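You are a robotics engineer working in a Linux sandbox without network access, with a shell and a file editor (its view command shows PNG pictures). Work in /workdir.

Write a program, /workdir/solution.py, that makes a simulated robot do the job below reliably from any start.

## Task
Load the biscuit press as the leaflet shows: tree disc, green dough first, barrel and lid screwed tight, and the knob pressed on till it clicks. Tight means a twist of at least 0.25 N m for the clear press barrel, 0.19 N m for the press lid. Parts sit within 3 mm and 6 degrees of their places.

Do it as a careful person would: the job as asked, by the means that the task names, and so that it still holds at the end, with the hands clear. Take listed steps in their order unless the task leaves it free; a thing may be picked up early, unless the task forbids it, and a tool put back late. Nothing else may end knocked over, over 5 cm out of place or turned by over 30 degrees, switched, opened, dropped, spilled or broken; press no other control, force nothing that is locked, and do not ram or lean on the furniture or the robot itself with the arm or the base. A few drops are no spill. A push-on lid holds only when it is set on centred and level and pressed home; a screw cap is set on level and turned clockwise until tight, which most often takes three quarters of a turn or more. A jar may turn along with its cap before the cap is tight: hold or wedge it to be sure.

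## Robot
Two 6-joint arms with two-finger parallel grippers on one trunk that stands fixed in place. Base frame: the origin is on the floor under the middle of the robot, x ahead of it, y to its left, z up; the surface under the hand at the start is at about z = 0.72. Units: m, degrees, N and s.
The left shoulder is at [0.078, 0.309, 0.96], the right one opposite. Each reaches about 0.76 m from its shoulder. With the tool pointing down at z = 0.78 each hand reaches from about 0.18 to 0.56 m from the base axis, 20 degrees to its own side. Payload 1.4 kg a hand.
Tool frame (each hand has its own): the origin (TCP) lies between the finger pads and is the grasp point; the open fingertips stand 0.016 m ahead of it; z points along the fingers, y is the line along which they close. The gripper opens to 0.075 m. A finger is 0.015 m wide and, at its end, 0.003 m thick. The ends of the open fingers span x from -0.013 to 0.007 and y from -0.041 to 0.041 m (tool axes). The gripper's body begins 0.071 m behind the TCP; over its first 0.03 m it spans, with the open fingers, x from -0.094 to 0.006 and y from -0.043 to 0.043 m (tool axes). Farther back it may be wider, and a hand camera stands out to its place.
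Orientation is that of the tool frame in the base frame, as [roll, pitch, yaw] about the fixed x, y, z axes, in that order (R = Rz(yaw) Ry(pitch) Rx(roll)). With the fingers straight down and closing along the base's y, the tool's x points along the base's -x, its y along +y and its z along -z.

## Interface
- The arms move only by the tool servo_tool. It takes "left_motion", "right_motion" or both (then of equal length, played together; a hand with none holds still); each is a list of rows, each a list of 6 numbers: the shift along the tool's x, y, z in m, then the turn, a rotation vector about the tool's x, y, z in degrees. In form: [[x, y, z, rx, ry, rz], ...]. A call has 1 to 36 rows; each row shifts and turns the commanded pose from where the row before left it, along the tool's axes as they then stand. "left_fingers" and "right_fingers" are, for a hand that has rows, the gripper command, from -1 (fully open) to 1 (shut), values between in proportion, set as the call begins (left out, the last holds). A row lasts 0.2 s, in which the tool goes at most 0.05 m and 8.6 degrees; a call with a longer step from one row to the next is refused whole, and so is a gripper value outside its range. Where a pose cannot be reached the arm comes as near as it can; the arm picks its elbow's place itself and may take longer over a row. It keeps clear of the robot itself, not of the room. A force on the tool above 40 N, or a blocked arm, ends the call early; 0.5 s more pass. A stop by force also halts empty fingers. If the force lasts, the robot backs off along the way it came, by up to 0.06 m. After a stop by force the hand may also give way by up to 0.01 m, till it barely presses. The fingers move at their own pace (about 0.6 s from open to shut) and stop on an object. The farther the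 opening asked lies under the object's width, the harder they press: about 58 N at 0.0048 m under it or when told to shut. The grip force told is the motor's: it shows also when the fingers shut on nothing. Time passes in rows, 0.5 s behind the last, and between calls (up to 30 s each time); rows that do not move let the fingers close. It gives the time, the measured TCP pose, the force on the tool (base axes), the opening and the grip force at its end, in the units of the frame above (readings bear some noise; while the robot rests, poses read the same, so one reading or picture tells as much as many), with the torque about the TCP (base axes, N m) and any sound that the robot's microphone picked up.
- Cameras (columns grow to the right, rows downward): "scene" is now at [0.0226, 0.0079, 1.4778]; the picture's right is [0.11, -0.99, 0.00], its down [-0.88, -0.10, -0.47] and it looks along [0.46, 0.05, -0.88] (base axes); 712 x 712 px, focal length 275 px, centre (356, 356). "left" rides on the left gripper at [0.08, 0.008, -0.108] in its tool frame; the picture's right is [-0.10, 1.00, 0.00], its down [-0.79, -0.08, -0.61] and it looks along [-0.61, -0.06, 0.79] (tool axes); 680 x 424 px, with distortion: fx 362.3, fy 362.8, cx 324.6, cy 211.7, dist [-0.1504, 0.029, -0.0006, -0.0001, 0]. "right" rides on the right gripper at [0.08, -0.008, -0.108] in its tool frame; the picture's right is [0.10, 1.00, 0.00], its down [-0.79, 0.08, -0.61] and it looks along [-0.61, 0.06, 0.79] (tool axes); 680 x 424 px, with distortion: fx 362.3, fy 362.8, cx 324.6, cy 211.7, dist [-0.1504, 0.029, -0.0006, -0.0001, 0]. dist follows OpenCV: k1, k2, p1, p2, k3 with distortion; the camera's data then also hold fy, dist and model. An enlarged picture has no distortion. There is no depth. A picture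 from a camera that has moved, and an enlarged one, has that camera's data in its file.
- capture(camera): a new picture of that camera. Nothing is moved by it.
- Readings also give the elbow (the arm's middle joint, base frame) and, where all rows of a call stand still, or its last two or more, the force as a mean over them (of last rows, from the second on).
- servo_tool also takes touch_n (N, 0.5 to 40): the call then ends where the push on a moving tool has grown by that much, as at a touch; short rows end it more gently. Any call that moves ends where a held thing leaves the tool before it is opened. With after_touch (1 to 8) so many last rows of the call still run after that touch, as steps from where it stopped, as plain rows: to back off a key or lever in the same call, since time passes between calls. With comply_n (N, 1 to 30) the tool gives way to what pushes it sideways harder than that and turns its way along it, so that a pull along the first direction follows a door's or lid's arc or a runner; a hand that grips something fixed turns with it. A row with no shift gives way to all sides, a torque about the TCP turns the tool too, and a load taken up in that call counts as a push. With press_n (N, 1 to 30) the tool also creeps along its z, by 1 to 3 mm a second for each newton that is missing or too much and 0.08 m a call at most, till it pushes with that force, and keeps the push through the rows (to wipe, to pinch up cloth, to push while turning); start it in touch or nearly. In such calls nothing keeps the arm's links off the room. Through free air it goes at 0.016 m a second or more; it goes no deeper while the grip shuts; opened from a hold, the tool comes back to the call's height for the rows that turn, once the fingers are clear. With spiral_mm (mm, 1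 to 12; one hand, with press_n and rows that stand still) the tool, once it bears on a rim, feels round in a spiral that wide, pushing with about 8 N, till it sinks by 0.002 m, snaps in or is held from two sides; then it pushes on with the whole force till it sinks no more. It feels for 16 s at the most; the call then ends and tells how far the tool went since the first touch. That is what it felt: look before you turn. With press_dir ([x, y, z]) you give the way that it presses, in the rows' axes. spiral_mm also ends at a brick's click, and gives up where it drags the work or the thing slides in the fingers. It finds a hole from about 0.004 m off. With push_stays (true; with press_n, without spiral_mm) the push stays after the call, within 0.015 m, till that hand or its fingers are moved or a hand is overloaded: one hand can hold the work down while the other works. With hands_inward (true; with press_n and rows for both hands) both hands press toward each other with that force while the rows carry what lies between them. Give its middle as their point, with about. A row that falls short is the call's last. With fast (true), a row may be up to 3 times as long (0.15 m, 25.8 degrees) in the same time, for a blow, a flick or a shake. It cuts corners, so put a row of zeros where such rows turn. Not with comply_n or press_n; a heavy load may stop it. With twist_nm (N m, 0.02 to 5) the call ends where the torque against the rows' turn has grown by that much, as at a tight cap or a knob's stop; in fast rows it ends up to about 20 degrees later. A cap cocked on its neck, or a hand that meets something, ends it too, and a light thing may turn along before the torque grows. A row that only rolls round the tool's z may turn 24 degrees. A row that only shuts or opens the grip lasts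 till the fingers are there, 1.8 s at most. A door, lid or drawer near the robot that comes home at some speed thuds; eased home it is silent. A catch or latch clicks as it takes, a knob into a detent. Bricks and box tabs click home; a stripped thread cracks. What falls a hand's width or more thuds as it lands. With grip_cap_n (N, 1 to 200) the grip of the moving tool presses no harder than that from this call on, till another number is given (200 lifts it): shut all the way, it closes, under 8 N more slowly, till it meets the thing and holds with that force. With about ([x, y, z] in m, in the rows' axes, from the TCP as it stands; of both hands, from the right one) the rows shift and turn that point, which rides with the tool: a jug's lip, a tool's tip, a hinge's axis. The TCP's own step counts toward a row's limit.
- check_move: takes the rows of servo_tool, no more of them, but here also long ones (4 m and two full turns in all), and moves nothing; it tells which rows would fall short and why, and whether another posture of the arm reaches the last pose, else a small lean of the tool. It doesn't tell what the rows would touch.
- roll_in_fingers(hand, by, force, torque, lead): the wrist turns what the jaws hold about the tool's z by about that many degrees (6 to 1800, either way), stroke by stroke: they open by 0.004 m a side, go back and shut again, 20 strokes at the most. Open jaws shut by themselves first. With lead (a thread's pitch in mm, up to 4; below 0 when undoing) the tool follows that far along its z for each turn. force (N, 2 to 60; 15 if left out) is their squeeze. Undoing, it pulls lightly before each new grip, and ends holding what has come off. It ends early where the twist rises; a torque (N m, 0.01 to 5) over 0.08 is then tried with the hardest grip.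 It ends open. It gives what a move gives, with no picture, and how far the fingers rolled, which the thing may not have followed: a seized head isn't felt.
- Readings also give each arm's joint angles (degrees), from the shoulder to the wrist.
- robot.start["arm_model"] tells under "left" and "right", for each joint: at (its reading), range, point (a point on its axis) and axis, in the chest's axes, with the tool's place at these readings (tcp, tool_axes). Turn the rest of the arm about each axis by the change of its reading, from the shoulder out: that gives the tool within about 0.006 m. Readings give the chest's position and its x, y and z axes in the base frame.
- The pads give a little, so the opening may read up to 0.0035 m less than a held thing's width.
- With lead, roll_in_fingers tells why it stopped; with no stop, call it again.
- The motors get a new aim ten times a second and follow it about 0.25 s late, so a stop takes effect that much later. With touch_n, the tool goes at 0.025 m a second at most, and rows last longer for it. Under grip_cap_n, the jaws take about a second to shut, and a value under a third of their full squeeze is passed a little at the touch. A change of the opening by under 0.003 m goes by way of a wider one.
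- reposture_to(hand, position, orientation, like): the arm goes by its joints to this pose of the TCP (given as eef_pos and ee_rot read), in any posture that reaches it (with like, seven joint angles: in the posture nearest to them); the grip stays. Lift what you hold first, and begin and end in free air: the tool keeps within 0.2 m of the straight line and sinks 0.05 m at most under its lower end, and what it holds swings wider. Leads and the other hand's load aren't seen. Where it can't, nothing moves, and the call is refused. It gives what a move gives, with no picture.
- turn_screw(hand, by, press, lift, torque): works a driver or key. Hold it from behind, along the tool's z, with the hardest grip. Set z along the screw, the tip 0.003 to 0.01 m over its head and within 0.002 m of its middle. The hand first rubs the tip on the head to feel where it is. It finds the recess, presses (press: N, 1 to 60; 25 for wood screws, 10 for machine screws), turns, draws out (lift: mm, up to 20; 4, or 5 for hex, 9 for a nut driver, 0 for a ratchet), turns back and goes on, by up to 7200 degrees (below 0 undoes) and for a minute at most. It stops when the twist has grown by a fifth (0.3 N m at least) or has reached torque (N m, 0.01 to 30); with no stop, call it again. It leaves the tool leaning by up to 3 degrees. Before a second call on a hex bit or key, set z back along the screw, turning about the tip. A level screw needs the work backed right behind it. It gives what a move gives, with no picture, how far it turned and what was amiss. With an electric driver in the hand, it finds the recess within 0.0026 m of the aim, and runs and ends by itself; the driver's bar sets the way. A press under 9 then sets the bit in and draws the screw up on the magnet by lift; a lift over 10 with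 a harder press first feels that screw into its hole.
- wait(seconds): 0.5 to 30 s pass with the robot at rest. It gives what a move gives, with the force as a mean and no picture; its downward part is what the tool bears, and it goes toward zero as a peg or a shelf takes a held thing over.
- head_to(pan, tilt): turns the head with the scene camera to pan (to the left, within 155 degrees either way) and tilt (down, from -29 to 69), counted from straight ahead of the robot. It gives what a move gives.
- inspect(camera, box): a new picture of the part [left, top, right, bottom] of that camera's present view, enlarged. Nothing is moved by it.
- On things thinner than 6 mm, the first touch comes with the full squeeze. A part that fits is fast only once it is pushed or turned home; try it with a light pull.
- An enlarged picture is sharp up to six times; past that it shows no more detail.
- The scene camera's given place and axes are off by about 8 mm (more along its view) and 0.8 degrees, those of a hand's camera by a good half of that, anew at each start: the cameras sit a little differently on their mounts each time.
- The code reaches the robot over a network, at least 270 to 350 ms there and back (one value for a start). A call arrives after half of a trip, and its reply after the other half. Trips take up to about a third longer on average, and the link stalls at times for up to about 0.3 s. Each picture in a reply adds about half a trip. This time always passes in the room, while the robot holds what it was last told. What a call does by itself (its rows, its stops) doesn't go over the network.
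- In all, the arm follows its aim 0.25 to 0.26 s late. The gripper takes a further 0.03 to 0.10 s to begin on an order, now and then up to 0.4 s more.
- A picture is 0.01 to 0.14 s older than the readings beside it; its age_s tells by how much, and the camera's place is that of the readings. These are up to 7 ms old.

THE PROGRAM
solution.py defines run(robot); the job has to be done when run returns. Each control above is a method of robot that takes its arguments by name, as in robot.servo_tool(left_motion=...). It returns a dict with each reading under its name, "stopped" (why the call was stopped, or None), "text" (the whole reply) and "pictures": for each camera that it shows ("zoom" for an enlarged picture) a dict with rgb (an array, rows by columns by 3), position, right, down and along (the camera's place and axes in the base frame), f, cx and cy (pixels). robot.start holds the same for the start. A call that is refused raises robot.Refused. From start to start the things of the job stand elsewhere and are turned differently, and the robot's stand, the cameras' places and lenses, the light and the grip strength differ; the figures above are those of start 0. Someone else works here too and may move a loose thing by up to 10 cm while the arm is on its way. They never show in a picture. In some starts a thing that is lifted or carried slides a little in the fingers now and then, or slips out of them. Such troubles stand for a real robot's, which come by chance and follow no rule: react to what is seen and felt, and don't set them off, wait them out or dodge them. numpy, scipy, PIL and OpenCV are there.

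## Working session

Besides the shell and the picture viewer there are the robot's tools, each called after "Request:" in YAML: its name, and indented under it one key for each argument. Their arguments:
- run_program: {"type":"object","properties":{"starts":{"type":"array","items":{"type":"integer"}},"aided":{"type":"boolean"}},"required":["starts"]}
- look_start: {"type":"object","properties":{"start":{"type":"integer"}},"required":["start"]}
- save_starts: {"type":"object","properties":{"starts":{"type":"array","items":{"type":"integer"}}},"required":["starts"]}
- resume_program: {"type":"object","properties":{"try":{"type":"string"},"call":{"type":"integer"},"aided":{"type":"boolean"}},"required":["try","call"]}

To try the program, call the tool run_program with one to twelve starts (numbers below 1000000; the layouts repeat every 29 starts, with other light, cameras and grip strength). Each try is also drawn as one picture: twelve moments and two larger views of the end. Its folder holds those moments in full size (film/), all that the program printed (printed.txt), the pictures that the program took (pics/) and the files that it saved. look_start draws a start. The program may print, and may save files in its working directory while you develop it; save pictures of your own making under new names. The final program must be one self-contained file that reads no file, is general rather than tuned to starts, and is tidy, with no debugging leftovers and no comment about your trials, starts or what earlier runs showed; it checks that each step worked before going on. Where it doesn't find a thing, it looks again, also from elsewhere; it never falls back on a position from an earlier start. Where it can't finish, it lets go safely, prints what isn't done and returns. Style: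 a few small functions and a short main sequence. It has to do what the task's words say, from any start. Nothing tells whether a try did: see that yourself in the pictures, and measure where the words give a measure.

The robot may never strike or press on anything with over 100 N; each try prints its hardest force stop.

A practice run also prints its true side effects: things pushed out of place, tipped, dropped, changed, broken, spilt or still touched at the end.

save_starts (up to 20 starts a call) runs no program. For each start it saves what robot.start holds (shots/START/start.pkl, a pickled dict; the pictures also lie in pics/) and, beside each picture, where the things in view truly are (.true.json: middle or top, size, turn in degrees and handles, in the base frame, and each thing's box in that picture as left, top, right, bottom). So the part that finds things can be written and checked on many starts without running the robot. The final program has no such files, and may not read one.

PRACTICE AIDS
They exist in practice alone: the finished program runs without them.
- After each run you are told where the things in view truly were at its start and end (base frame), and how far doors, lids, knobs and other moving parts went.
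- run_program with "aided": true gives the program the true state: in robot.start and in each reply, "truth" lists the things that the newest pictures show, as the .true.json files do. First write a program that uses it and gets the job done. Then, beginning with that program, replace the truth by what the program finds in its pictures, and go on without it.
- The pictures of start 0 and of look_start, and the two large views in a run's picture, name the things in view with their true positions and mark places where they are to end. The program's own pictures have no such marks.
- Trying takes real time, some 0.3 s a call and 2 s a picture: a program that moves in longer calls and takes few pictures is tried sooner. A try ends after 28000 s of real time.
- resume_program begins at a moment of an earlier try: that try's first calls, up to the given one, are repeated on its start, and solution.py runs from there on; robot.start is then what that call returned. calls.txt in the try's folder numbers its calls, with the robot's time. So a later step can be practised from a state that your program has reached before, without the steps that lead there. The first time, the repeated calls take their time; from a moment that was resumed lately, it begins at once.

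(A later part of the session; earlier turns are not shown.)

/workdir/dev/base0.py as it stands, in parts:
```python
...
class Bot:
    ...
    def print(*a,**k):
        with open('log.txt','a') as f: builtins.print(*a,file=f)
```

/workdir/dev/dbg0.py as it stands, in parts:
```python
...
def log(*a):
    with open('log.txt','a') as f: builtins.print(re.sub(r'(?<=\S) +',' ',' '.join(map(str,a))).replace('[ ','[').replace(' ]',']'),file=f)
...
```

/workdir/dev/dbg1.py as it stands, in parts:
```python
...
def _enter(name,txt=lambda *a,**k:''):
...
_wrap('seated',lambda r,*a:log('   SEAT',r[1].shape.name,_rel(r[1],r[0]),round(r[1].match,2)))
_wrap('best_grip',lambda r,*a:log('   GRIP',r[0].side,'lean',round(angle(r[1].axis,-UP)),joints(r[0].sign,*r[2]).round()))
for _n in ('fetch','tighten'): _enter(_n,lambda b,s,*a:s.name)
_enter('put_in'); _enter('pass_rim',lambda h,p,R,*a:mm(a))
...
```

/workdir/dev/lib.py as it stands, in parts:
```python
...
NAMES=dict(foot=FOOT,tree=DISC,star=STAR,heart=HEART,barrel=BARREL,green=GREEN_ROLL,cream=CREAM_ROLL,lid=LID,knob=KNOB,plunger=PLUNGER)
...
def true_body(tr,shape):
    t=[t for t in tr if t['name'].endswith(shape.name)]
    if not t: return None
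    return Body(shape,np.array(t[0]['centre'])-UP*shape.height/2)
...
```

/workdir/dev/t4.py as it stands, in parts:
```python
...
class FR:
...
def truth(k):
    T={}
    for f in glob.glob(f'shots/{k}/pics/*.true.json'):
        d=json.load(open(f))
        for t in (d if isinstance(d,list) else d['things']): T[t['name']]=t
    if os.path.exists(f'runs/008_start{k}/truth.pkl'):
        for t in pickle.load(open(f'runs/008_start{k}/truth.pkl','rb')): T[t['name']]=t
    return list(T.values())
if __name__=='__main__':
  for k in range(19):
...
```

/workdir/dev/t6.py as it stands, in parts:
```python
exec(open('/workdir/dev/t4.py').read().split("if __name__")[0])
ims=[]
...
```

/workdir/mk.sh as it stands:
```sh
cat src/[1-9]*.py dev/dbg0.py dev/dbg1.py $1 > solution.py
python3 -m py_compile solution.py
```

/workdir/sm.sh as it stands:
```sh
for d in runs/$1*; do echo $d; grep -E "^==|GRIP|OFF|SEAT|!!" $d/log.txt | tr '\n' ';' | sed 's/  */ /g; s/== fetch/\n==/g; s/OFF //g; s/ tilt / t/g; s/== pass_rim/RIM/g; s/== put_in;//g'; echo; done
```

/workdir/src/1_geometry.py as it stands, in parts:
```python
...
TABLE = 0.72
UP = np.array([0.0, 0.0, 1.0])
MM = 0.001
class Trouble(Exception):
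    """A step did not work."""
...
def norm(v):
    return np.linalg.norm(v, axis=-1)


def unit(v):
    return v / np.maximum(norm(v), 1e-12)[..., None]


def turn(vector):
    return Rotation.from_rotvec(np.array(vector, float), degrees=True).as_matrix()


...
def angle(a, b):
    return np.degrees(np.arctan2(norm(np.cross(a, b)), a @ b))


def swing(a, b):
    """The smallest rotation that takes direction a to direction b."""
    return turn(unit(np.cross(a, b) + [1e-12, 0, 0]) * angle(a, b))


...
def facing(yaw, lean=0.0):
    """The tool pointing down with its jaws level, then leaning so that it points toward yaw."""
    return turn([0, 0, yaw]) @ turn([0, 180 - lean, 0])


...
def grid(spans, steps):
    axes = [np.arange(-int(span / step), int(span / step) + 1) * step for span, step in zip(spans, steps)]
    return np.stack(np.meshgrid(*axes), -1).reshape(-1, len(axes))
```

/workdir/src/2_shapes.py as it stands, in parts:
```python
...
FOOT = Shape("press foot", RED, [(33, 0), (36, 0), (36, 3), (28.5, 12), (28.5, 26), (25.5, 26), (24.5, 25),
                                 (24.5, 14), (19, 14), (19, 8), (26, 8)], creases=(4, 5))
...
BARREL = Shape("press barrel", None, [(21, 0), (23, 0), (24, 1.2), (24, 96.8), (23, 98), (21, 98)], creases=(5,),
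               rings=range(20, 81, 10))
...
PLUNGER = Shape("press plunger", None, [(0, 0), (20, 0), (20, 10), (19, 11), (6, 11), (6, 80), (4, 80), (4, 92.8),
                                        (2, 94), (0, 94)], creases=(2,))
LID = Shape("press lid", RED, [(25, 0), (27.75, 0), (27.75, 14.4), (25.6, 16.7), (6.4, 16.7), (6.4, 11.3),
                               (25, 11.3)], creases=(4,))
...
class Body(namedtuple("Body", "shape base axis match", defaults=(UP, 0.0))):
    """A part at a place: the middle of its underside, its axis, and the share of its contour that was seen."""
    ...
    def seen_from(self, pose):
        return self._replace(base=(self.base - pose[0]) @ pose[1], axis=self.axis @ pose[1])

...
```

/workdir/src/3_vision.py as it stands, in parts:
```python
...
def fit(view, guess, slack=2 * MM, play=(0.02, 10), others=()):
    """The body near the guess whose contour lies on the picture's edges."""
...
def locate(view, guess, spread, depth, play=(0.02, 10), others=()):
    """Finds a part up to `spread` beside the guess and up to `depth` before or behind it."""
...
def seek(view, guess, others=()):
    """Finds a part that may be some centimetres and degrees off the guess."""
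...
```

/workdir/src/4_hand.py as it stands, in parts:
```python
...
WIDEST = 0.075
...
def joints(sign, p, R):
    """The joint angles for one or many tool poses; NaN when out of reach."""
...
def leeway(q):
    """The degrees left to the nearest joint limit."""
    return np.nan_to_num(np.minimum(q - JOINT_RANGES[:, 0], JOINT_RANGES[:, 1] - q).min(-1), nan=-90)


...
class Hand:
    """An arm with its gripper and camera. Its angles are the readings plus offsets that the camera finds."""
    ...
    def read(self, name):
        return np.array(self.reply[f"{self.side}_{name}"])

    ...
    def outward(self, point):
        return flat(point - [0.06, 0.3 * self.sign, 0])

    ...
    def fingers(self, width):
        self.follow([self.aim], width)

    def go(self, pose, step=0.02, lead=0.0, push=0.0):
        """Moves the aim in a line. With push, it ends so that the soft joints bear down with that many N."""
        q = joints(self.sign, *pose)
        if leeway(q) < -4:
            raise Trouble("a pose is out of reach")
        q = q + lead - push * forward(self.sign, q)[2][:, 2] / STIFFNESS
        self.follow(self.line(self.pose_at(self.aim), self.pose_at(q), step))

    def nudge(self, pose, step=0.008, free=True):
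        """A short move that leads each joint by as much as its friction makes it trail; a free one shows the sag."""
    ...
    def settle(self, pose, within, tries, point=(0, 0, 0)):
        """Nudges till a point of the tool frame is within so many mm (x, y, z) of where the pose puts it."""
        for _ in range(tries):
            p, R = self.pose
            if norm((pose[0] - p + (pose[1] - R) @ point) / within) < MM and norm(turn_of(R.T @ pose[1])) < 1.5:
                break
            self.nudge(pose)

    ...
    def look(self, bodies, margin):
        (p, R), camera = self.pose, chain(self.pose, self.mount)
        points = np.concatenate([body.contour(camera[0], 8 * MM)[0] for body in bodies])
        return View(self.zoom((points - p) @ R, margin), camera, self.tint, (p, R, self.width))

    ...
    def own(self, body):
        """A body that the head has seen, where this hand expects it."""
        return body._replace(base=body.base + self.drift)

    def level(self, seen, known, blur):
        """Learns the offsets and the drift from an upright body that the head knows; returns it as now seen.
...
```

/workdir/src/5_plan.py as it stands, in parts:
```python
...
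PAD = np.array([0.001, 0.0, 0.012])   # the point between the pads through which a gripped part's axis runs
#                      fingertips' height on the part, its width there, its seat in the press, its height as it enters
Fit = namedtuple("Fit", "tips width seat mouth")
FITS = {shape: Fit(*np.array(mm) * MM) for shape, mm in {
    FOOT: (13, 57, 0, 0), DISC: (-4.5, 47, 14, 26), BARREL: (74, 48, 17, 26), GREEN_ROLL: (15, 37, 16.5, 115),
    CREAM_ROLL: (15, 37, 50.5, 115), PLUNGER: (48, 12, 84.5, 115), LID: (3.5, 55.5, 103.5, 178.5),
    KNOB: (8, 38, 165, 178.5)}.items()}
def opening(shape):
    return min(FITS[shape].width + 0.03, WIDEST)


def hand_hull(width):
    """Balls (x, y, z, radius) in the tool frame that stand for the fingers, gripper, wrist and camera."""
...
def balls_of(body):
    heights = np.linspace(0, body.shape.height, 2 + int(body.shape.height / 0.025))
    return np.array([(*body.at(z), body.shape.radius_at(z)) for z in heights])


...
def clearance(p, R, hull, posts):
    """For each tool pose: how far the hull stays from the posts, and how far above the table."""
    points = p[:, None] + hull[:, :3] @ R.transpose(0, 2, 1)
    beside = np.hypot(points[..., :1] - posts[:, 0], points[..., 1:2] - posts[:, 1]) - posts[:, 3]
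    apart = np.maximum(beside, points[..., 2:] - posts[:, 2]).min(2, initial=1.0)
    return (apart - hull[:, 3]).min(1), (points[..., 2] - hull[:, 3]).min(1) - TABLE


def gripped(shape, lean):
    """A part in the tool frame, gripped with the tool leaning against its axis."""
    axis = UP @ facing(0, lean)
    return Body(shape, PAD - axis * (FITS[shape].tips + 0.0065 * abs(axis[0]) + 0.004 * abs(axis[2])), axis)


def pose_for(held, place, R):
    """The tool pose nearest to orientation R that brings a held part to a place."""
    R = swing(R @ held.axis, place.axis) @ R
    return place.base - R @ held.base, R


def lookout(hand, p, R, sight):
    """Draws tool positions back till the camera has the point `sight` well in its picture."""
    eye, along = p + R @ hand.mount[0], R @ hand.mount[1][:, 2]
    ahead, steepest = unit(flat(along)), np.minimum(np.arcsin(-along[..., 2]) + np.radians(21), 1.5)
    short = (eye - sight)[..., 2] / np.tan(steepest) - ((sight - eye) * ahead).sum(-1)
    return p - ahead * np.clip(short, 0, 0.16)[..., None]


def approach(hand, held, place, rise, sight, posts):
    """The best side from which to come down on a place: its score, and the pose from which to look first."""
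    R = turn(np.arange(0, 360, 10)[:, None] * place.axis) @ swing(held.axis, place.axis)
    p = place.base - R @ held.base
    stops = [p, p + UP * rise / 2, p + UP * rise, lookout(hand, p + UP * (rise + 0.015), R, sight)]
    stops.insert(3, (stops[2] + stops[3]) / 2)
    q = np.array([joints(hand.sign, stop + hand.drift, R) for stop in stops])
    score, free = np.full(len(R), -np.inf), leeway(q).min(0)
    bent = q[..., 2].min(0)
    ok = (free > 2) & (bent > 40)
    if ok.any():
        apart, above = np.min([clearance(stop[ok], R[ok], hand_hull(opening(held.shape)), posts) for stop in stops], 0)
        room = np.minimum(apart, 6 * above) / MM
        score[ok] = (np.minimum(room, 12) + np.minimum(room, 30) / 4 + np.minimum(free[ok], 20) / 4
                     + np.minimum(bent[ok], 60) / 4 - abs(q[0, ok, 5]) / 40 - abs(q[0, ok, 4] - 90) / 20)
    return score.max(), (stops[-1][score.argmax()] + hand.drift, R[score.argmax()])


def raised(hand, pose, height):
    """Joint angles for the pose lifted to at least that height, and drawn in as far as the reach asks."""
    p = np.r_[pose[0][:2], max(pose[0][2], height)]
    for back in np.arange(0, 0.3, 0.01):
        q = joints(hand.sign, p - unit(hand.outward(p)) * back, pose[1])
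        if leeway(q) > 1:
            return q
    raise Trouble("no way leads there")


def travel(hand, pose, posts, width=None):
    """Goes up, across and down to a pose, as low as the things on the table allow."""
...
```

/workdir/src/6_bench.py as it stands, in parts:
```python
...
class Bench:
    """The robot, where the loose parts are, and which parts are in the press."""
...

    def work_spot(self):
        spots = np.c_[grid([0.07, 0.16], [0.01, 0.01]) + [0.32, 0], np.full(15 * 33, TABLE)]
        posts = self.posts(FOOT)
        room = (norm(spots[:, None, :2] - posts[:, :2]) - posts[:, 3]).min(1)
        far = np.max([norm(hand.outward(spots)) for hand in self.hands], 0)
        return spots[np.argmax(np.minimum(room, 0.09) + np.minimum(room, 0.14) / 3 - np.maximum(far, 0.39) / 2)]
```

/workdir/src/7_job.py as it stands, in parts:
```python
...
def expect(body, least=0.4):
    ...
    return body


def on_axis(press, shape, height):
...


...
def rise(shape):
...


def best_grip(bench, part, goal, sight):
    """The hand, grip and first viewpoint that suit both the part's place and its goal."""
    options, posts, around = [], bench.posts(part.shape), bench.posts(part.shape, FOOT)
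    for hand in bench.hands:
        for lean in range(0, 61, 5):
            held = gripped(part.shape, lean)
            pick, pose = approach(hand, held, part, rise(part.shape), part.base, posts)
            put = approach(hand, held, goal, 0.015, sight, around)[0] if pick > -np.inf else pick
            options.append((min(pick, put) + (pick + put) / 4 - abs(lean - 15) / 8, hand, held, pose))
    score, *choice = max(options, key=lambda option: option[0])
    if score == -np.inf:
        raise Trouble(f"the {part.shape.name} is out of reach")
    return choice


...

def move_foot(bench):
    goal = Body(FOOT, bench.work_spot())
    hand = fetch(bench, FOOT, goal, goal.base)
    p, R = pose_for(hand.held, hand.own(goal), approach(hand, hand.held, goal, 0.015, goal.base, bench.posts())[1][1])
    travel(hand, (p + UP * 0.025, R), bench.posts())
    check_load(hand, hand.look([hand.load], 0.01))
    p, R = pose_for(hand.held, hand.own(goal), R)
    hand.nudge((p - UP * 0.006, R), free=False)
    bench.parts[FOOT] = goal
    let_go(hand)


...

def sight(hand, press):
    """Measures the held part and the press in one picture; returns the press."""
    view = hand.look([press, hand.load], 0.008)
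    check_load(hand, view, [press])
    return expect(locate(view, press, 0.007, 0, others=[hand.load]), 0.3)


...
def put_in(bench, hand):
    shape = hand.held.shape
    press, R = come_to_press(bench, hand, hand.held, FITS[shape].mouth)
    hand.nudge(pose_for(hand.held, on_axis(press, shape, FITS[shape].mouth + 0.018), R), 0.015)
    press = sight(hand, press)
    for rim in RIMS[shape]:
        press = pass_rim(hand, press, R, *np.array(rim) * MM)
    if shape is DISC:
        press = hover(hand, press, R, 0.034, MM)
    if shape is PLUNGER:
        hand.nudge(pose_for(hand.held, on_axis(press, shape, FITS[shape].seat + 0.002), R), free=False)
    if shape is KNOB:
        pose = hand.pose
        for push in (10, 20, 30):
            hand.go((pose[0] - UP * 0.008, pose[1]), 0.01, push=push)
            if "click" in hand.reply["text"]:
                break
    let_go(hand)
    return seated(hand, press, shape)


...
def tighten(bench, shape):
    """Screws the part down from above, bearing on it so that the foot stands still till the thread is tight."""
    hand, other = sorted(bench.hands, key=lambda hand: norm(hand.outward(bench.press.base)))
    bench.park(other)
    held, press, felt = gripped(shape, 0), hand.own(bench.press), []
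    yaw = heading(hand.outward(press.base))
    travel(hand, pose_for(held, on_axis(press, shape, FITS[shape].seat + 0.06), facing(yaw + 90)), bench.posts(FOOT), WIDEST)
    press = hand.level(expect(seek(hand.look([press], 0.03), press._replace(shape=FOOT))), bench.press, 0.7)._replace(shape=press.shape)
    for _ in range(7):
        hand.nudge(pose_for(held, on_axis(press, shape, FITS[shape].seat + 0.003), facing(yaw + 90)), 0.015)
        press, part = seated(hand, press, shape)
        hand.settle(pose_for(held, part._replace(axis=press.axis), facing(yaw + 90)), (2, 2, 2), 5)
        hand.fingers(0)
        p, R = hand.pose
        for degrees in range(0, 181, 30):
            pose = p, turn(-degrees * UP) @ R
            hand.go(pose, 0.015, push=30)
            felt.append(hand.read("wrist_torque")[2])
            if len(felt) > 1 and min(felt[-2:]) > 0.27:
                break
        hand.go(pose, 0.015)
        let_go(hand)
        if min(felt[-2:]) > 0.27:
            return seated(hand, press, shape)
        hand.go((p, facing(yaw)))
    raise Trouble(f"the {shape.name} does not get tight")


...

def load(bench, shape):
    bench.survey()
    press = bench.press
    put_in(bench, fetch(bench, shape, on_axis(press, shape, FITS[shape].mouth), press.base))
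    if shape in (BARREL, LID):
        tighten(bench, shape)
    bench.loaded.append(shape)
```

View /workdir/tmp/m.png

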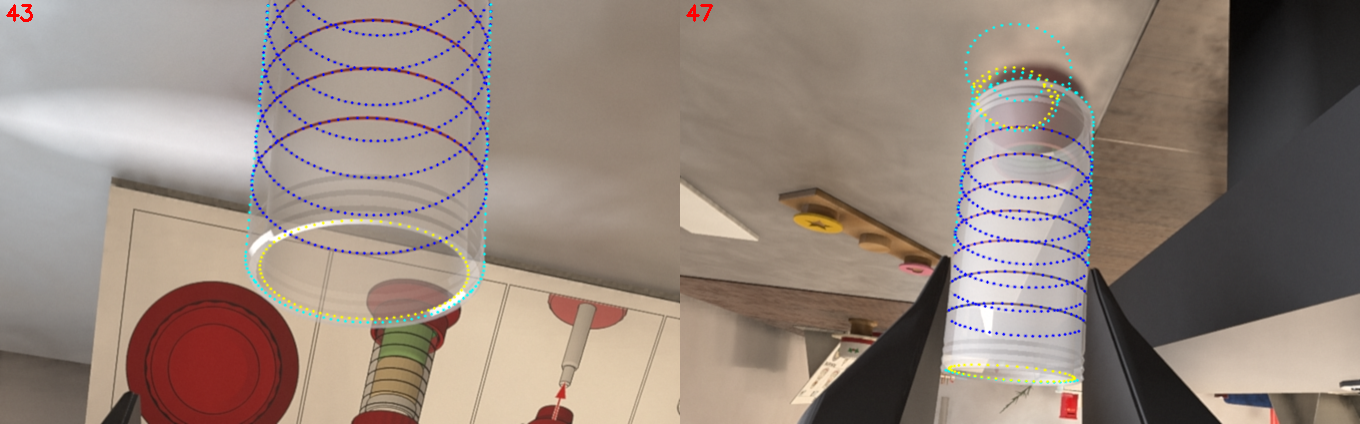

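```bash
cd /workdir; python3 - <<'EOF'
s=open('src/5_plan.py').read()
a=s.index('def approach('); b=s.index('def raised(')
s=s[:a]+'''def approach(hand, held, place, rise, sight, posts, aside=0.0):
    """The best side from which to come down on a place: its score, and the pose from which to look first.

    A part in the hand would hide the sight, so that pose may lie aside."""
    R = turn(np.arange(0, 360, 10)[:, None] * place.axis) @ swing(held.axis, place.axis)
    p = place.base - R @ held.base
    first = lookout(hand, p + UP * (rise + 0.015), R, sight) + R[..., 1] * aside
    stops = [p, p + UP * rise / 2, p + UP * rise, (p + UP * rise + first) / 2, first]
    q = np.array([joints(hand.sign, stop + hand.drift, R) for stop in stops])
    score, free, bent = np.full(len(R), -np.inf), leeway(q).min(0), q[..., 2].min(0)
    ok, hull = (free > 2) & (bent > 40), hand_hull(opening(held.shape))
    if ok.any():
        hulls = [hull] * 3 + [np.r_[hull, balls_of(held)] if aside else hull] * 2
        apart, above = np.min([clearance(stop[ok], R[ok], hull, posts) for stop, hull in zip(stops, hulls)], 0)
        room = np.minimum(apart, 6 * above) / MM
        ease = np.minimum(free, 20) + np.minimum(bent, 60) - abs(q[0, :, 5]) / 10 - abs(q[0, :, 4] - 90) / 5
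        score[ok] = np.where(room < 6, room - 30, np.minimum(room, 12) + (np.minimum(room, 30) + ease[ok]) / 4)
    return score.max(), (first[score.argmax()] + hand.drift, R[score.argmax()])


def delivery(hand, held, place, posts):
    """The approach for a part that is held."""
    return max((approach(hand, held, place, 0.015, np.r_[place.base[:2], TABLE], posts, aside) for aside in (-0.06, 0.06)),
               key=lambda option: option[0])


'''+s[b:]
s=s.replace('''#                      fingertips' height on the part, its width there, its seat in the press, its height as it enters
Fit = namedtuple("Fit", "tips width seat mouth")''','''#                      fingertips' height on the part, its width there, its seat in the press, its height as it enters
Fit = namedtuple("Fit", "tips width seat mouth")
LEANS = {BARREL: 15, PLUNGER: 30}''')
open('src/5_plan.py','w').write(s)

s=open('src/6_bench.py').read()
a=s.index('    def work_spot')
s=s[:a]+'''    def free_spot(self, shape, hands):
        """A place for a part, with room around it and in easy reach of those hands."""
        spots = grid([0.11, 0.4, 0], [0.01, 0.01, 1]) + [0.36, 0, TABLE]
        posts = self.posts(shape)
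        room = (norm(spots[:, None, :2] - posts[:, :2]) - posts[:, 3]).min(1)
        far = np.max([abs(norm(hand.outward(spots)) - 0.35) for hand in hands], 0)
        way = norm(spots - self.parts[shape].base)
        return spots[np.argmax(np.minimum(room, 0.08) + np.minimum(room, 0.13) / 3 - np.maximum(far, 0.04) / 2 - way / 50)]

'''
open('src/6_bench.py','w').write(s)

s=open('src/7_job.py').read()
a=s.index('def best_grip('); b=s.index('def sight(')
s=s[:a]+'''Grip = namedtuple("Grip", "score hand held pose")


def best_grip(bench, hands, goal, leans):
    """The hand, grip and first viewpoint that suit both the part's place and its goal."""
    part, options = bench.parts[goal.shape], []
    posts, around = bench.posts(part.shape), bench.posts(part.shape, FOOT if goal.base[2] > TABLE + 0.02 else None)
    for hand in hands:
        for lean in leans:
            held = gripped(part.shape, lean)
            pick, pose = approach(hand, held, part, rise(part.shape), part.base, posts)
            put = delivery(hand, held, goal, around)[0] if pick > -np.inf else pick
            options.append(Grip(min(pick, put) + (pick + put) / 4 - abs(lean - 15) / 8, hand, held, pose))
    return max(options, key=lambda grip: grip.score)


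def check_load(hand, view, others=()):
    """Measures anew how the part sits in the fingers."""
    hand.held = expect(locate(view, hand.load, 0.008, 0.004, others=others)).seen_from(hand.pose)


def fetch(bench, grip, goal, leans):
    """Picks a part up."""
    shape, hand, known = goal.shape, grip.hand, bench.parts[goal.shape]
    travel(hand, grip.pose, bench.posts(), opening(shape))
    part = expect(seek(hand.look([hand.own(known)], 0.04), hand.own(known)))
    if angle(part.axis, UP) < 10:
        part = hand.level(part, known, 1.0)
    bench.parts[shape] = part._replace(base=part.base - hand.drift)
    grip = best_grip(bench, [hand], goal, leans)
    if grip.score < 0:
        raise Trouble(f"there is no room to grip the {shape.name}")
    p, R = pose_for(grip.held, part, grip.pose[1])
    travel(hand, (p + UP * rise(shape), R), bench.posts(shape))
    part = expect(locate(hand.look([part], 0.012), part, 0.009, 0.004))
    p, R = pose_for(grip.held, part, R)
    hand.settle((p + UP * rise(shape), R), (6, 6, 20), 2, PAD)
    hand.settle((p, R), (2.5, 2.5, 1.5), 6, PAD)
    hand.fingers(0)
    if abs(hand.width + 0.002 - FITS[shape].width) > 0.004:
        raise Trouble(f"the fingers missed the {shape.name}")
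    part = part.seen_from(hand.pose)
    hand.held = Body(shape, part.base * [1, 0, 1], unit(part.axis * [1, 0, 1]))
    del bench.parts[shape]


def let_go(hand):
    hand.go(hand.pose)
    hand.fingers(WIDEST)
    hand.held = None


def move(bench, shape, hands):
    """Stands a part on a free spot in easy reach of those hands."""
    goal = Body(shape, bench.free_spot(shape, hands))
    grip = best_grip(bench, hands, goal, range(0, 66, 5))
    if grip.score < 0:
        raise Trouble(f"there is no room to grip the {shape.name}")
    hand = grip.hand
    fetch(bench, grip, goal, range(0, 66, 5))
    p, R = pose_for(hand.held, hand.own(goal), delivery(hand, hand.held, goal, bench.posts())[1][1])
    travel(hand, (p + UP * 0.025, R), bench.posts())
    check_load(hand, hand.look([hand.load], 0.01))
    p, R = pose_for(hand.held, hand.own(goal), R)
    hand.nudge((p - UP * 0.005, R), free=False)
    bench.parts[shape] = goal
    let_go(hand)


def come_to_press(bench, hand):
    """Goes to where the hand sees the whole press, and returns the press as that hand sees it."""
    press, shape = bench.press, hand.held.shape
    pose = delivery(hand, hand.held, on_axis(press, shape, FITS[shape].mouth), bench.posts(FOOT))[1]
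    travel(hand, pose, bench.posts())
    view = hand.look([hand.own(press), hand.load], 0.02)
    check_load(hand, view)
    foot = expect(seek(view, hand.own(bench.parts[FOOT]), [hand.load]))
    return hand.level(fit(view, foot._replace(shape=press.shape), others=[hand.load]), press, 0.4), pose[1]


'''+s[b:]
s=s.replace("come_to_press(bench, hand, hand.held, FITS[shape].mouth)","come_to_press(bench, hand)")
s=s.replace("    move_foot(bench)\n","    move(bench, FOOT, bench.hands)\n")
a=s.index('def load(')
s=s[:a]+'''def load(bench, shape):
    bench.survey()
    goal, leans = on_axis(bench.press, shape, FITS[shape].mouth), range(0, LEANS.get(shape, 45) + 1, 5)
    grip = best_grip(bench, bench.hands, goal, leans)
    if grip.score < 0:
        move(bench, shape, [min(bench.hands, key=lambda hand: norm(hand.outward(bench.parts[shape].base)))])
        bench.survey()
        grip = best_grip(bench, bench.hands, goal, leans)
    fetch(bench, grip, goal, leans)
    put_in(bench, grip.hand)
    if shape in (BARREL, LID):
        tighten(bench, shape)
    bench.loaded.append(shape)
'''
open('src/7_job.py','w').write(s)
s=open('dev/dbg1.py').read()
s=s.replace("log('   GRIP',r[0].side,'lean',round(angle(r[1].axis,-UP)),joints(r[0].sign,*r[2]).round()))","log('   GRIP',r.hand.side[0],round(angle(r.held.axis,-UP)),f's{r.score:.0f}'))")
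s=s.replace("for _n in ('fetch','tighten'): _enter(_n,lambda b,s,*a:s.name)","_enter('fetch',lambda b,g,goal,*a:goal.shape.name); _enter('tighten')")
open('dev/dbg1.py','w').write(s)
EOF
sh mk.sh
```

```text
(no output)
```

Request:
run_program:
  starts: [14]
  aided: true

```text
start 14: the program ran to its end; ended at 11 s after 7 calls; force stops 0; side effects: none; picture: runs/023_start14/film.png
truly, at the start (base frame, m): biscuit press foot middle [0.541, 0.042, 0.733], turned 163.0 degrees; tree disc middle [0.4, 0.22, 0.741], turned -58.0 degrees; green dough roll middle [0.712, 0.281, 0.737], turned 55.0 degrees; cream dough roll middle [0.645, -0.044, 0.737], turned 102.0 degrees; press plunger middle [0.535, -0.381, 0.767], turned 96.0 degrees; clear press barrel middle [0.652, -0.173, 0.769], turned 163.0 degrees; press lid middle [0.406, -0.178, 0.728], turned 29.0 degrees; plunger knob middle [0.557, -0.173, 0.733], turned 152.0 degrees; star disc middle [0.443, 0.152, 0.741], turned -58.0 degrees; disc holder middle [0.4, 0.22, 0.73], turned 32.0 degrees; heart disc middle [0.358, 0.288, 0.741], turned -58.0 degrees; dough board middle [0.61, 0.21, 0.724], turned 0.0 degrees
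truly, at the end (base frame, m): biscuit press foot middle [0.541, 0.042, 0.733], turned 163.0 degrees; tree disc middle [0.4, 0.22, 0.741], turned -58.0 degrees; green dough roll middle [0.712, 0.281, 0.737], turned 55.0 degrees; cream dough roll middle [0.645, -0.044, 0.737], turned 102.0 degrees; press plunger middle [0.535, -0.381, 0.767], turned 96.0 degrees; clear press barrel middle [0.652, -0.173, 0.769], turned 163.0 degrees; press lid middle [0.406, -0.178, 0.728], turned 29.0 degrees; plunger knob middle [0.557, -0.173, 0.733], turned 152.0 degrees; heart disc middle [0.358, 0.288, 0.741], turned -58.0 degrees; disc holder middle [0.4, 0.22, 0.73], turned 32.0 degrees; star disc middle [0.443, 0.152, 0.741], turned -58.0 degrees
TROUBLE there is no room to grip the press foot
```

```bash
cd /workdir; sh sm.sh 023
```

```text
runs/023_start14
 GRIP l 25 s-130;
```

```bash
cd /workdir; python3 - <<'EOF'
s=open('src/5_plan.py').read()
s=s.replace('''        hulls = [hull] * 3 + [np.r_[hull, balls_of(held)] if aside else hull] * 2
        apart, above = np.min([clearance(stop[ok], R[ok], hull, posts) for stop, hull in zip(stops, hulls)], 0)
''','''        apart, above = np.min([clearance(stop[ok], R[ok], hull, posts) for stop in stops], 0)
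        for stop in stops[3:] if aside else []:
            apart = np.minimum(apart, clearance(stop[ok], R[ok], balls_of(held), posts)[0])
''')
open('src/5_plan.py','w').write(s)
EOF
cat > dev/t8.py <<'EOF'
exec(open('/workdir/dev/t4.py').read().split("if __name__")[0])
def fetch(bench,grip,goal,leans):
    global o; o+=f" | {goal.shape.name.replace('press ','').replace('plunger k','k')[:3]} {grip.hand.side[0]}{angle(grip.held.axis,-UP):.0f} s{grip.score:.0f}"+(f' ->{(goal.base[:2]*100).round().astype(int)}' if goal.base[2]<.73 else '')
    grip.hand.held=grip.held; del bench.parts[goal.shape]
travel=check_load=tighten=Hand.nudge=Hand.look=Bench.survey=lambda *a,**k:None
def let_go(h): h.held=None
def put_in(b,h): h.held=None
for k in map(int,sys.argv[1:]) if sys.argv[1:] else range(19):
    b=Bench(FR(k)); T=truth(k); b.parts={s:true_body(T,s) for s in NAMES.values() if true_body(T,s)}; o=''; t0=time.time()
    try:
        move(b,FOOT,b.hands)
        for s in list(FITS)[1:]: load(b,s)
    except Trouble as t: o+=' !! '+str(t)
    print(k,o,round(time.time()-t0,1))
EOF
python3 dev/t8.py
```

```text
0  | foo r15 s59 ->[25 -4] | tre l15 s57 | bar l40 s54 ->[36  5] | bar l15 s59 | gre l20 s59 | cre l15 s59 | plu r15 s59 | lid r30 s54 | kno l50 s45 ->[36  5] | kno l15 s59 2.0
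1  | foo l15 s59 ->[30  0] | tre l15 s57 | bar r25 s58 ->[ 41 -13] | bar r15 s59 | gre l45 s54 | cre l45 s54 | plu l15 s59 | lid l15 s56 | kno r10 s59 1.6
2  | foo l15 s59 ->[30  0] | tre l15 s57 | bar l50 s51 ->[39 40] | bar l15 s59 | gre l15 s59 !! there is no room to grip the cream dough roll 1.2
3  | foo l15 s59 ->[28  2] | tre l15 s58 | bar l25 s58 ->[44 29] | bar l15 s59 | gre l15 s57 | cre l15 s59 | plu l30 s55 | lid r20 s55 | kno r15 s59 1.7
4  | foo r15 s59 ->[25  4] | tre l45 s51 | bar r15 s59 | gre r30 s57 | cre l20 s58 | plu r15 s59 | lid r15 s56 | kno r15 s59 1.1
5  | foo r35 s55 ->[25 -5] | tre l15 s57 | bar r15 s59 | gre l5 s55 | cre r15 s59 | plu r15 s59 | lid r15 s56 | kno r20 s58 1.5
6  | foo r15 s59 ->[25 -4] | tre l15 s58 | bar r15 s59 | gre l45 s51 | cre l20 s59 | plu r45 s53 ->[ 43 -27] | plu r15 s59 | lid r15 s56 | kno r20 s58 1.3
7  | foo r15 s59 ->[25 -4] | tre r20 s58 | bar r35 s54 ->[ 36 -22] | bar r15 s59 | gre r5 s57 | cre r30 s56 | plu r15 s59 | lid l15 s56 | kno r15 s59 1.5
8  | foo r15 s59 ->[25  5] | tre l15 s56 | bar r25 s58 ->[ 36 -40] | bar r15 s59 | gre r0 s54 | cre r15 s59 | plu r15 s59 | lid r35 s54 | kno r15 s59 1.6
9  | foo r15 s59 ->[30  0] | tre l15 s57 | bar l25 s57 ->[33 15] | bar l15 s59 | gre r35 s51 | cre l45 s52 | plu l20 s58 | lid l15 s55 | kno l15 s59 1.3
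10  | foo r15 s59 ->[25  4] | tre l15 s56 | bar r5 s58 | gre l30 s57 | cre r15 s59 | plu r15 s59 | lid r15 s56 | kno r10 s55 1.3
11  | foo r30 s57 ->[25 -4] | tre l15 s58 | bar r15 s59 | gre l35 s55 | cre l20 s58 | plu r30 s53 | lid r15 s56 | kno l15 s59 1.2
12  | foo r15 s59 ->[28 -2] | tre l15 s56 | bar r15 s59 | gre l25 s57 | cre r15 s57 | plu l15 s59 | lid l20 s55 | kno l15 s59 1.4
13  | foo l15 s59 ->[35  0] | tre l15 s58 | bar r35 s57 ->[ 45 -30] | bar r15 s59 | gre l25 s58 | cre r25 s58 | plu r15 s59 | lid l15 s55 | kno r15 s59 1.6
14  | foo l25 s58 ->[30  0] | tre l15 s58 | bar r40 s54 ->[ 39 -34] | bar r15 s59 | gre l45 s53 | cre r45 s54 | plu r15 s59 | lid r15 s56 | kno r15 s58 1.1
15  | foo l0 s54 ->[25 -4] | tre l15 s59 | bar l15 s59 | gre l15 s59 | cre l0 s55 | plu r40 s56 ->[ 41 -13] | plu r15 s59 | lid l15 s56 | kno l25 s58 1.4
16  | foo r15 s59 ->[30  0] | tre l15 s57 | bar l15 s59 | gre l15 s59 | cre l0 s55 | plu r20 s59 | lid l25 s55 | kno l15 s59 1.3
17  | foo l15 s59 ->[25 -4] | tre r15 s58 | bar r15 s57 | gre l20 s58 | cre l15 s59 | plu r30 s56 | lid r15 s56 | kno l15 s59 1.5
18  | foo r15 s59 ->[25 -6] | tre r15 s59 | bar r30 s57 ->[ 45 -30] | bar r15 s59 | gre l15 s59 | cre l20 s58 | plu r15 s59 | lid r15 s55 | kno r20 s59 1.7
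```

```bash
cd /workdir; sh mk.sh
```

```text
(no output)
```

Request:
run_program:
  starts: [14]
  aided: true

```text
start 14: the program ran to its end; ended at 148 s after 77 calls; force stops 0; side effects: none; picture: runs/024_start14/film.png
truly, at the start (base frame, m): biscuit press foot middle [0.541, 0.042, 0.733], turned 163.0 degrees; tree disc middle [0.4, 0.22, 0.741], turned -58.0 degrees; green dough roll middle [0.712, 0.281, 0.737], turned 55.0 degrees; cream dough roll middle [0.645, -0.044, 0.737], turned 102.0 degrees; press plunger middle [0.535, -0.381, 0.767], turned 96.0 degrees; clear press barrel middle [0.652, -0.173, 0.769], turned 163.0 degrees; press lid middle [0.406, -0.178, 0.728], turned 29.0 degrees; plunger knob middle [0.557, -0.173, 0.733], turned 152.0 degrees; star disc middle [0.443, 0.152, 0.741], turned -58.0 degrees; disc holder middle [0.4, 0.22, 0.73], turned 32.0 degrees; heart disc middle [0.358, 0.288, 0.741], turned -58.0 degrees; dough board middle [0.61, 0.21, 0.724], turned 0.0 degrees
truly, at the end (base frame, m): biscuit press foot middle [0.332, -0.039, 0.754], turned -121.0 degrees; tree disc middle [0.336, -0.044, 0.752], turned -161.0 degrees; cream dough roll middle [0.645, -0.044, 0.737], turned 102.0 degrees; press plunger middle [0.535, -0.381, 0.767], turned 96.0 degrees; clear press barrel middle [0.368, -0.083, 0.748], turned -141.0 degrees; press lid middle [0.406, -0.178, 0.728], turned 29.0 degrees; plunger knob middle [0.557, -0.173, 0.733], turned 152.0 degrees; star disc middle [0.443, 0.152, 0.741], turned -58.0 degrees; disc holder middle [0.4, 0.22, 0.73], turned 32.0 degrees; heart disc middle [0.358, 0.288, 0.741], turned -58.0 degrees; dough board middle [0.61, 0.21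, 0.724], turned 0.0 degrees
TROUBLE the press foot is not seen where it should be
```

```bash
cd /workdir; sh sm.sh 024
```

```text
runs/024_start14
 GRIP l 25 s58;
== press foot; GRIP l 25 s58; GRIP l 15 s58;
== tree disc; GRIP l 15 s58;== put_in ; [0.1 1.1 44.] t0.5; [-0. 0.7 33.8] t0.5; SEAT tree disc [-1.2 2.1 15.3] t1.7 0.94; GRIP l 0 s-inf; GRIP r 40 s54;
== press barrel; GRIP r 45 s53; GRIP r 15 s59;
== press barrel; GRIP r 15 s59;== put_in ; [6.5 7. 44.3] t0.5;RIM [26. 1.3 4.]; [0.3 0.1 29.1] t0.2; [0.3 0.2 20.] t0.6; SEAT press barrel [0.2 0.2 20.] t0.6 0.65;== tighten ;!! TROUBLE tighten the press foot is not seen where it should be;
```

```bash
cd /workdir; tail -36 runs/024_start14/log.txt | head -27| cut -c1-200
```

```text
#63 inspect |barrel [326, -61, 829] y-134.0 t0
   see@63 barrel [347.2 -58.2 776.3] a[0.4 -0.1] m0.59 d [-0.5 0.2 0.3]
   see@63 foot [315.9 10.2 717.5] a[-0. -0.2] m0.66 d [-0.4 4.2 3.8]
#64 t125.7 r [306.1 -1.8 852.3] F[1 0 -2] T[0.02, 0.06, 0.03] w46.5 g56 |barrel [300, 13, 815] y-134.0 t1
   see@65 barrel [320.5 17. 763.] a[0.9 -0.6] m0.64 d [0. 0. -0.1]
   see@65 press [314.3 10.3 718.7] a[0.4 -0.4] m0.78 d [-0.4 0.1 1.]
   OFF [6.5 7. 44.3] tilt 0.5
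== pass_rim [26. 1.3 4.]
#66 t128.1 r [298.5 -10.2 837.] F[1 0 -1] T[0.0, 0.0, 0.03] w46.5 g56 |barrel [292, 4, 799] y-134.0 t0
#67 t129.1 r [299. -9.1 837.2] F[0 1 0] T[-0.04, 0.0, 0.01] w46.5 g56 |barrel [293, 5, 799] y-134.0 t0
#68 t130.2 r [300.2 -7.9 837.] F[0 0 -1] T[-0.02, -0.03, 0.0] w46.5 g56 |barrel [294, 7, 800] y-134.0 t1
   see@69 barrel [314.3 10.3 747.6] a[0.5 -0.4] m0.64 d [0. -0. 0.]
   see@69 press [314.1 10.5 718.5] a[0.6 -0.3] m0.74 d [-0.2 0.2 -0.2]
   OFF [0.3 0.1 29.1] tilt 0.2
#70 t133.2 r [300.4 -8.6 827.7] F[-1 -1 2] T[-0.09, 0.07, -0.03] w46.5 g56 |foot [294, 7, 733] y144.0 t1 |tree [294, 8, 736] y-69.0 t1 |barrel [294, 7, 791] y-134.0 t1
   see@71 barrel [314.6 9.5 738.3] a[0.5 -0.5] m0.65 d [0. -0.1 0.]
   see@71 press [314.6 9.6 718.3] a[0.9 -0.8] m0.71 d [0.5 -0.9 -0.2]
   OFF [0.3 0.2 20.] tilt 0.6
#72 t135.1 r [301.2 -8.9 828.2] F[-2 -2 -1] T[0.02, 0.0, -0.04] w46.5 g56 
#73 t136.3 r [301. -8.6 828.3] F[-1 -1 0] T[0.01, 0.01, 0.02] w74.9 g0 {'right_fingers': -1.0} |foot [294, 7, 733] y144.0 t0 |tree [294, 8, 735] y-69.0 t0 |barrel [294, 7, 790] y-134.0 t0
   see@74 press [315.2 9.5 718.4] a[0.5 -0.3] m0.74 d [0.5 -0.1 0.2]
   see@74 barrel [315.3 9.6 738.4] a[0.1 0.2] m0.65 d [0.2 0.2 3.]
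   SEAT press barrel [0.2 0.2 20.] tilt 0.6 0.65
== tighten 
#75 t142.6 r [284.4 -486.3 981.] F[-1 1 -1] T[-0.02, -0.02, -0.03] w74.9 g0 |foot [332, -39, 754] y-121.0 t96 |tree [336, -44, 752] y-161.0 t96 |barrel [368, -83, 748] y-141.0 t96
#76 t147.4 l [293.7 6.2 896.9] F[0 0 1] T[-0.02, 0.02, -0.01] w74.6 g0 {'left_fingers': -1.0} 
   see@77 foot [325.3 -19.9 722.] a[-0.3 -2.4] m0.29 d [29.2 -30.7 2.4]
```

```bash
cd /workdir; python3 - <<'EOF'
s=open('src/7_job.py').read()
s=s.replace('''    if shape in (BARREL, LID):
        tighten(bench, shape)
    bench.loaded.append(shape)
''','''    bench.loaded.append(shape)
    if shape in (BARREL, LID):
        tighten(bench, shape)
''')
s=s.replace("facing(yaw + 90)), bench.posts(FOOT), WIDEST)","facing(yaw + 90)), bench.posts(), WIDEST)")
open('src/7_job.py','w').write(s)
EOF
sh mk.sh
```

```text
(no output)
```

Request:
run_program:
  starts: [14,11]
  aided: true

```text
start 14: the program ran to its end; ended at 396 s after 255 calls; force stops 0; side effects: press dough green is still touched; picture: runs/025_start14/film.png
truly, at the start (base frame, m): biscuit press foot middle [0.541, 0.042, 0.733], turned 163.0 degrees; tree disc middle [0.4, 0.22, 0.741], turned -58.0 degrees; green dough roll middle [0.712, 0.281, 0.737], turned 55.0 degrees; cream dough roll middle [0.645, -0.044, 0.737], turned 102.0 degrees; press plunger middle [0.535, -0.381, 0.767], turned 96.0 degrees; clear press barrel middle [0.652, -0.173, 0.769], turned 163.0 degrees; press lid middle [0.406, -0.178, 0.728], turned 29.0 degrees; plunger knob middle [0.557, -0.173, 0.733], turned 152.0 degrees; star disc middle [0.443, 0.152, 0.741], turned -58.0 degrees; disc holder middle [0.4, 0.22, 0.73], turned 32.0 degrees; heart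 disc middle [0.358, 0.288, 0.741], turned -58.0 degrees; dough board middle [0.61, 0.21, 0.724], turned 0.0 degrees
truly, at the end (base frame, m): biscuit press foot middle [0.294, 0.013, 0.733], turned 101.0 degrees; tree disc middle [0.294, 0.013, 0.735], turned -112.0 degrees; green dough roll middle [0.357, -0.05, 0.934], turned -15.0 degrees; cream dough roll middle [0.645, -0.044, 0.737], turned 102.0 degrees; press plunger middle [0.535, -0.381, 0.767], turned 96.0 degrees; clear press barrel middle [0.294, 0.013, 0.786], turned -4.0 degrees; press lid middle [0.406, -0.178, 0.728], turned 29.0 degrees; plunger knob middle [0.557, -0.173, 0.733], turned 152.0 degrees; star disc middle [0.443, 0.152, 0.741], turned -58.0 degrees; disc holder middle [0.4, 0.22, 0.73], turned 32.0 degrees; heart disc middle [0.358, 0.288, 0.741], turned -58.0 degrees; dough board middle [0.61, 0.21, 0.724], turned 0.0 degrees
TROUBLE the press is not seen where it should be

start 11: the program ran to its end; ended at 27 s after 14 calls; force stops 0; side effects: press foot is still touched; picture: runs/025_start11/film.png
truly, at the start (base frame, m): biscuit press foot middle [0.348, -0.154, 0.733], turned 93.0 degrees; tree disc middle [0.365, 0.176, 0.741], turned -66.0 degrees; green dough roll middle [0.623, 0.073, 0.737], turned -51.0 degrees; cream dough roll middle [0.576, 0.271, 0.745], turned 20.0 degrees; press plunger middle [0.631, -0.175, 0.767], turned 131.0 degrees; clear press barrel middle [0.444, -0.155, 0.769], turned -86.0 degrees; press lid middle [0.524, -0.136, 0.728], turned 69.0 degrees; plunger knob middle [0.42, 0.013, 0.733], turned 119.0 degrees; star disc middle [0.398, 0.104, 0.741], turned -66.0 degrees; disc holder middle [0.365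, 0.176, 0.73], turned 24.0 degrees; heart disc middle [0.332, 0.249, 0.741], turned -66.0 degrees; dough board middle [0.569, 0.243, 0.724], turned 8.0 degrees
truly, at the end (base frame, m): biscuit press foot middle [0.249, -0.036, 0.786], turned 120.0 degrees; tree disc middle [0.365, 0.176, 0.741], turned -66.0 degrees; green dough roll middle [0.623, 0.073, 0.737], turned -51.0 degrees; cream dough roll middle [0.576, 0.271, 0.745], turned 20.0 degrees; press plunger middle [0.631, -0.175, 0.767], turned 131.0 degrees; clear press barrel middle [0.444, -0.155, 0.769], turned -86.0 degrees; press lid middle [0.524, -0.136, 0.728], turned 69.0 degrees; plunger knob middle [0.42, 0.013, 0.733], turned 119.0 degrees; star disc middle [0.398, 0.104, 0.741], turned -66.0 degrees; disc holder middle [0.365, 0.176, 0.73], turned 24.0 degrees; heart disc middle [0.332, 0.249, 0.741], turned -66.0 degrees; dough board middle [0.569, 0.243, 0.724], turned 8.0 degrees
TROUBLE the right arm was stopped
```

```bash
cd /workdir; sh sm.sh 025
```

```text
runs/025_start11
 GRIP r 30 s57;
== press foot; GRIP r 30 s57;
runs/025_start14
 GRIP l 25 s58;
== press foot; GRIP l 25 s58; GRIP l 15 s58;
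== tree disc; GRIP l 15 s58;== put_in ; [-1.5 1. 42.2] t0.5; [-0.3 1. 34.6] t0.4; [0.5 0.4 33.9] t0.0; SEAT tree disc [-0.1 0.7 14.1] t0.8 0.98; GRIP l 0 s-inf; GRIP r 40 s54;
== press barrel; GRIP r 45 s53; GRIP r 15 s59;
== press barrel; GRIP r 15 s59;== put_in ; [2.6 4.3 41.4] t0.2;RIM [26. 1.3 4.]; [-0.6 -0.4 29.4] t0.1; [0.3 0.2 19.9] t0.6; SEAT press barrel [0.3 0.3 19.9] t0.6 0.66;== tighten ; SEAT press barrel [0.1 0. 16.9] t0.1 0.64; SEAT press barrel [0.2 0.1 16.8] t0.2 0.65; SEAT press barrel [0.2 0.1 16.7] t0.1 0.63; SEAT press barrel [0.1 -0. 16.9] t0.0 0.63; SEAT press barrel [-4.1 2.2 15.2] t2.3 0.66; GRIP l 45 s52;
== green dough roll; GRIP l 45 s50;== put_in ; [5.4 -15.2 117.6] t4.0;RIM [115. 1.8 8.]; [33. -32.5 163.7] t7.7; [32. -30.4 161.6] t7.0; [33.8 -31. 163.3] t7.4; [32.4 -30.4 161.4] t6.8; [32.9 -31.3 162.3] t7.3; [32.4 -30.3 162.2] t7.0; [33.2 -30.6 161.8] t7.1; [31.5 -31.2 162.5] t7.2; [35. -34.6 144.4] t6.7;!! TROUBLE pass_rim the press is not seen where it should be;
```

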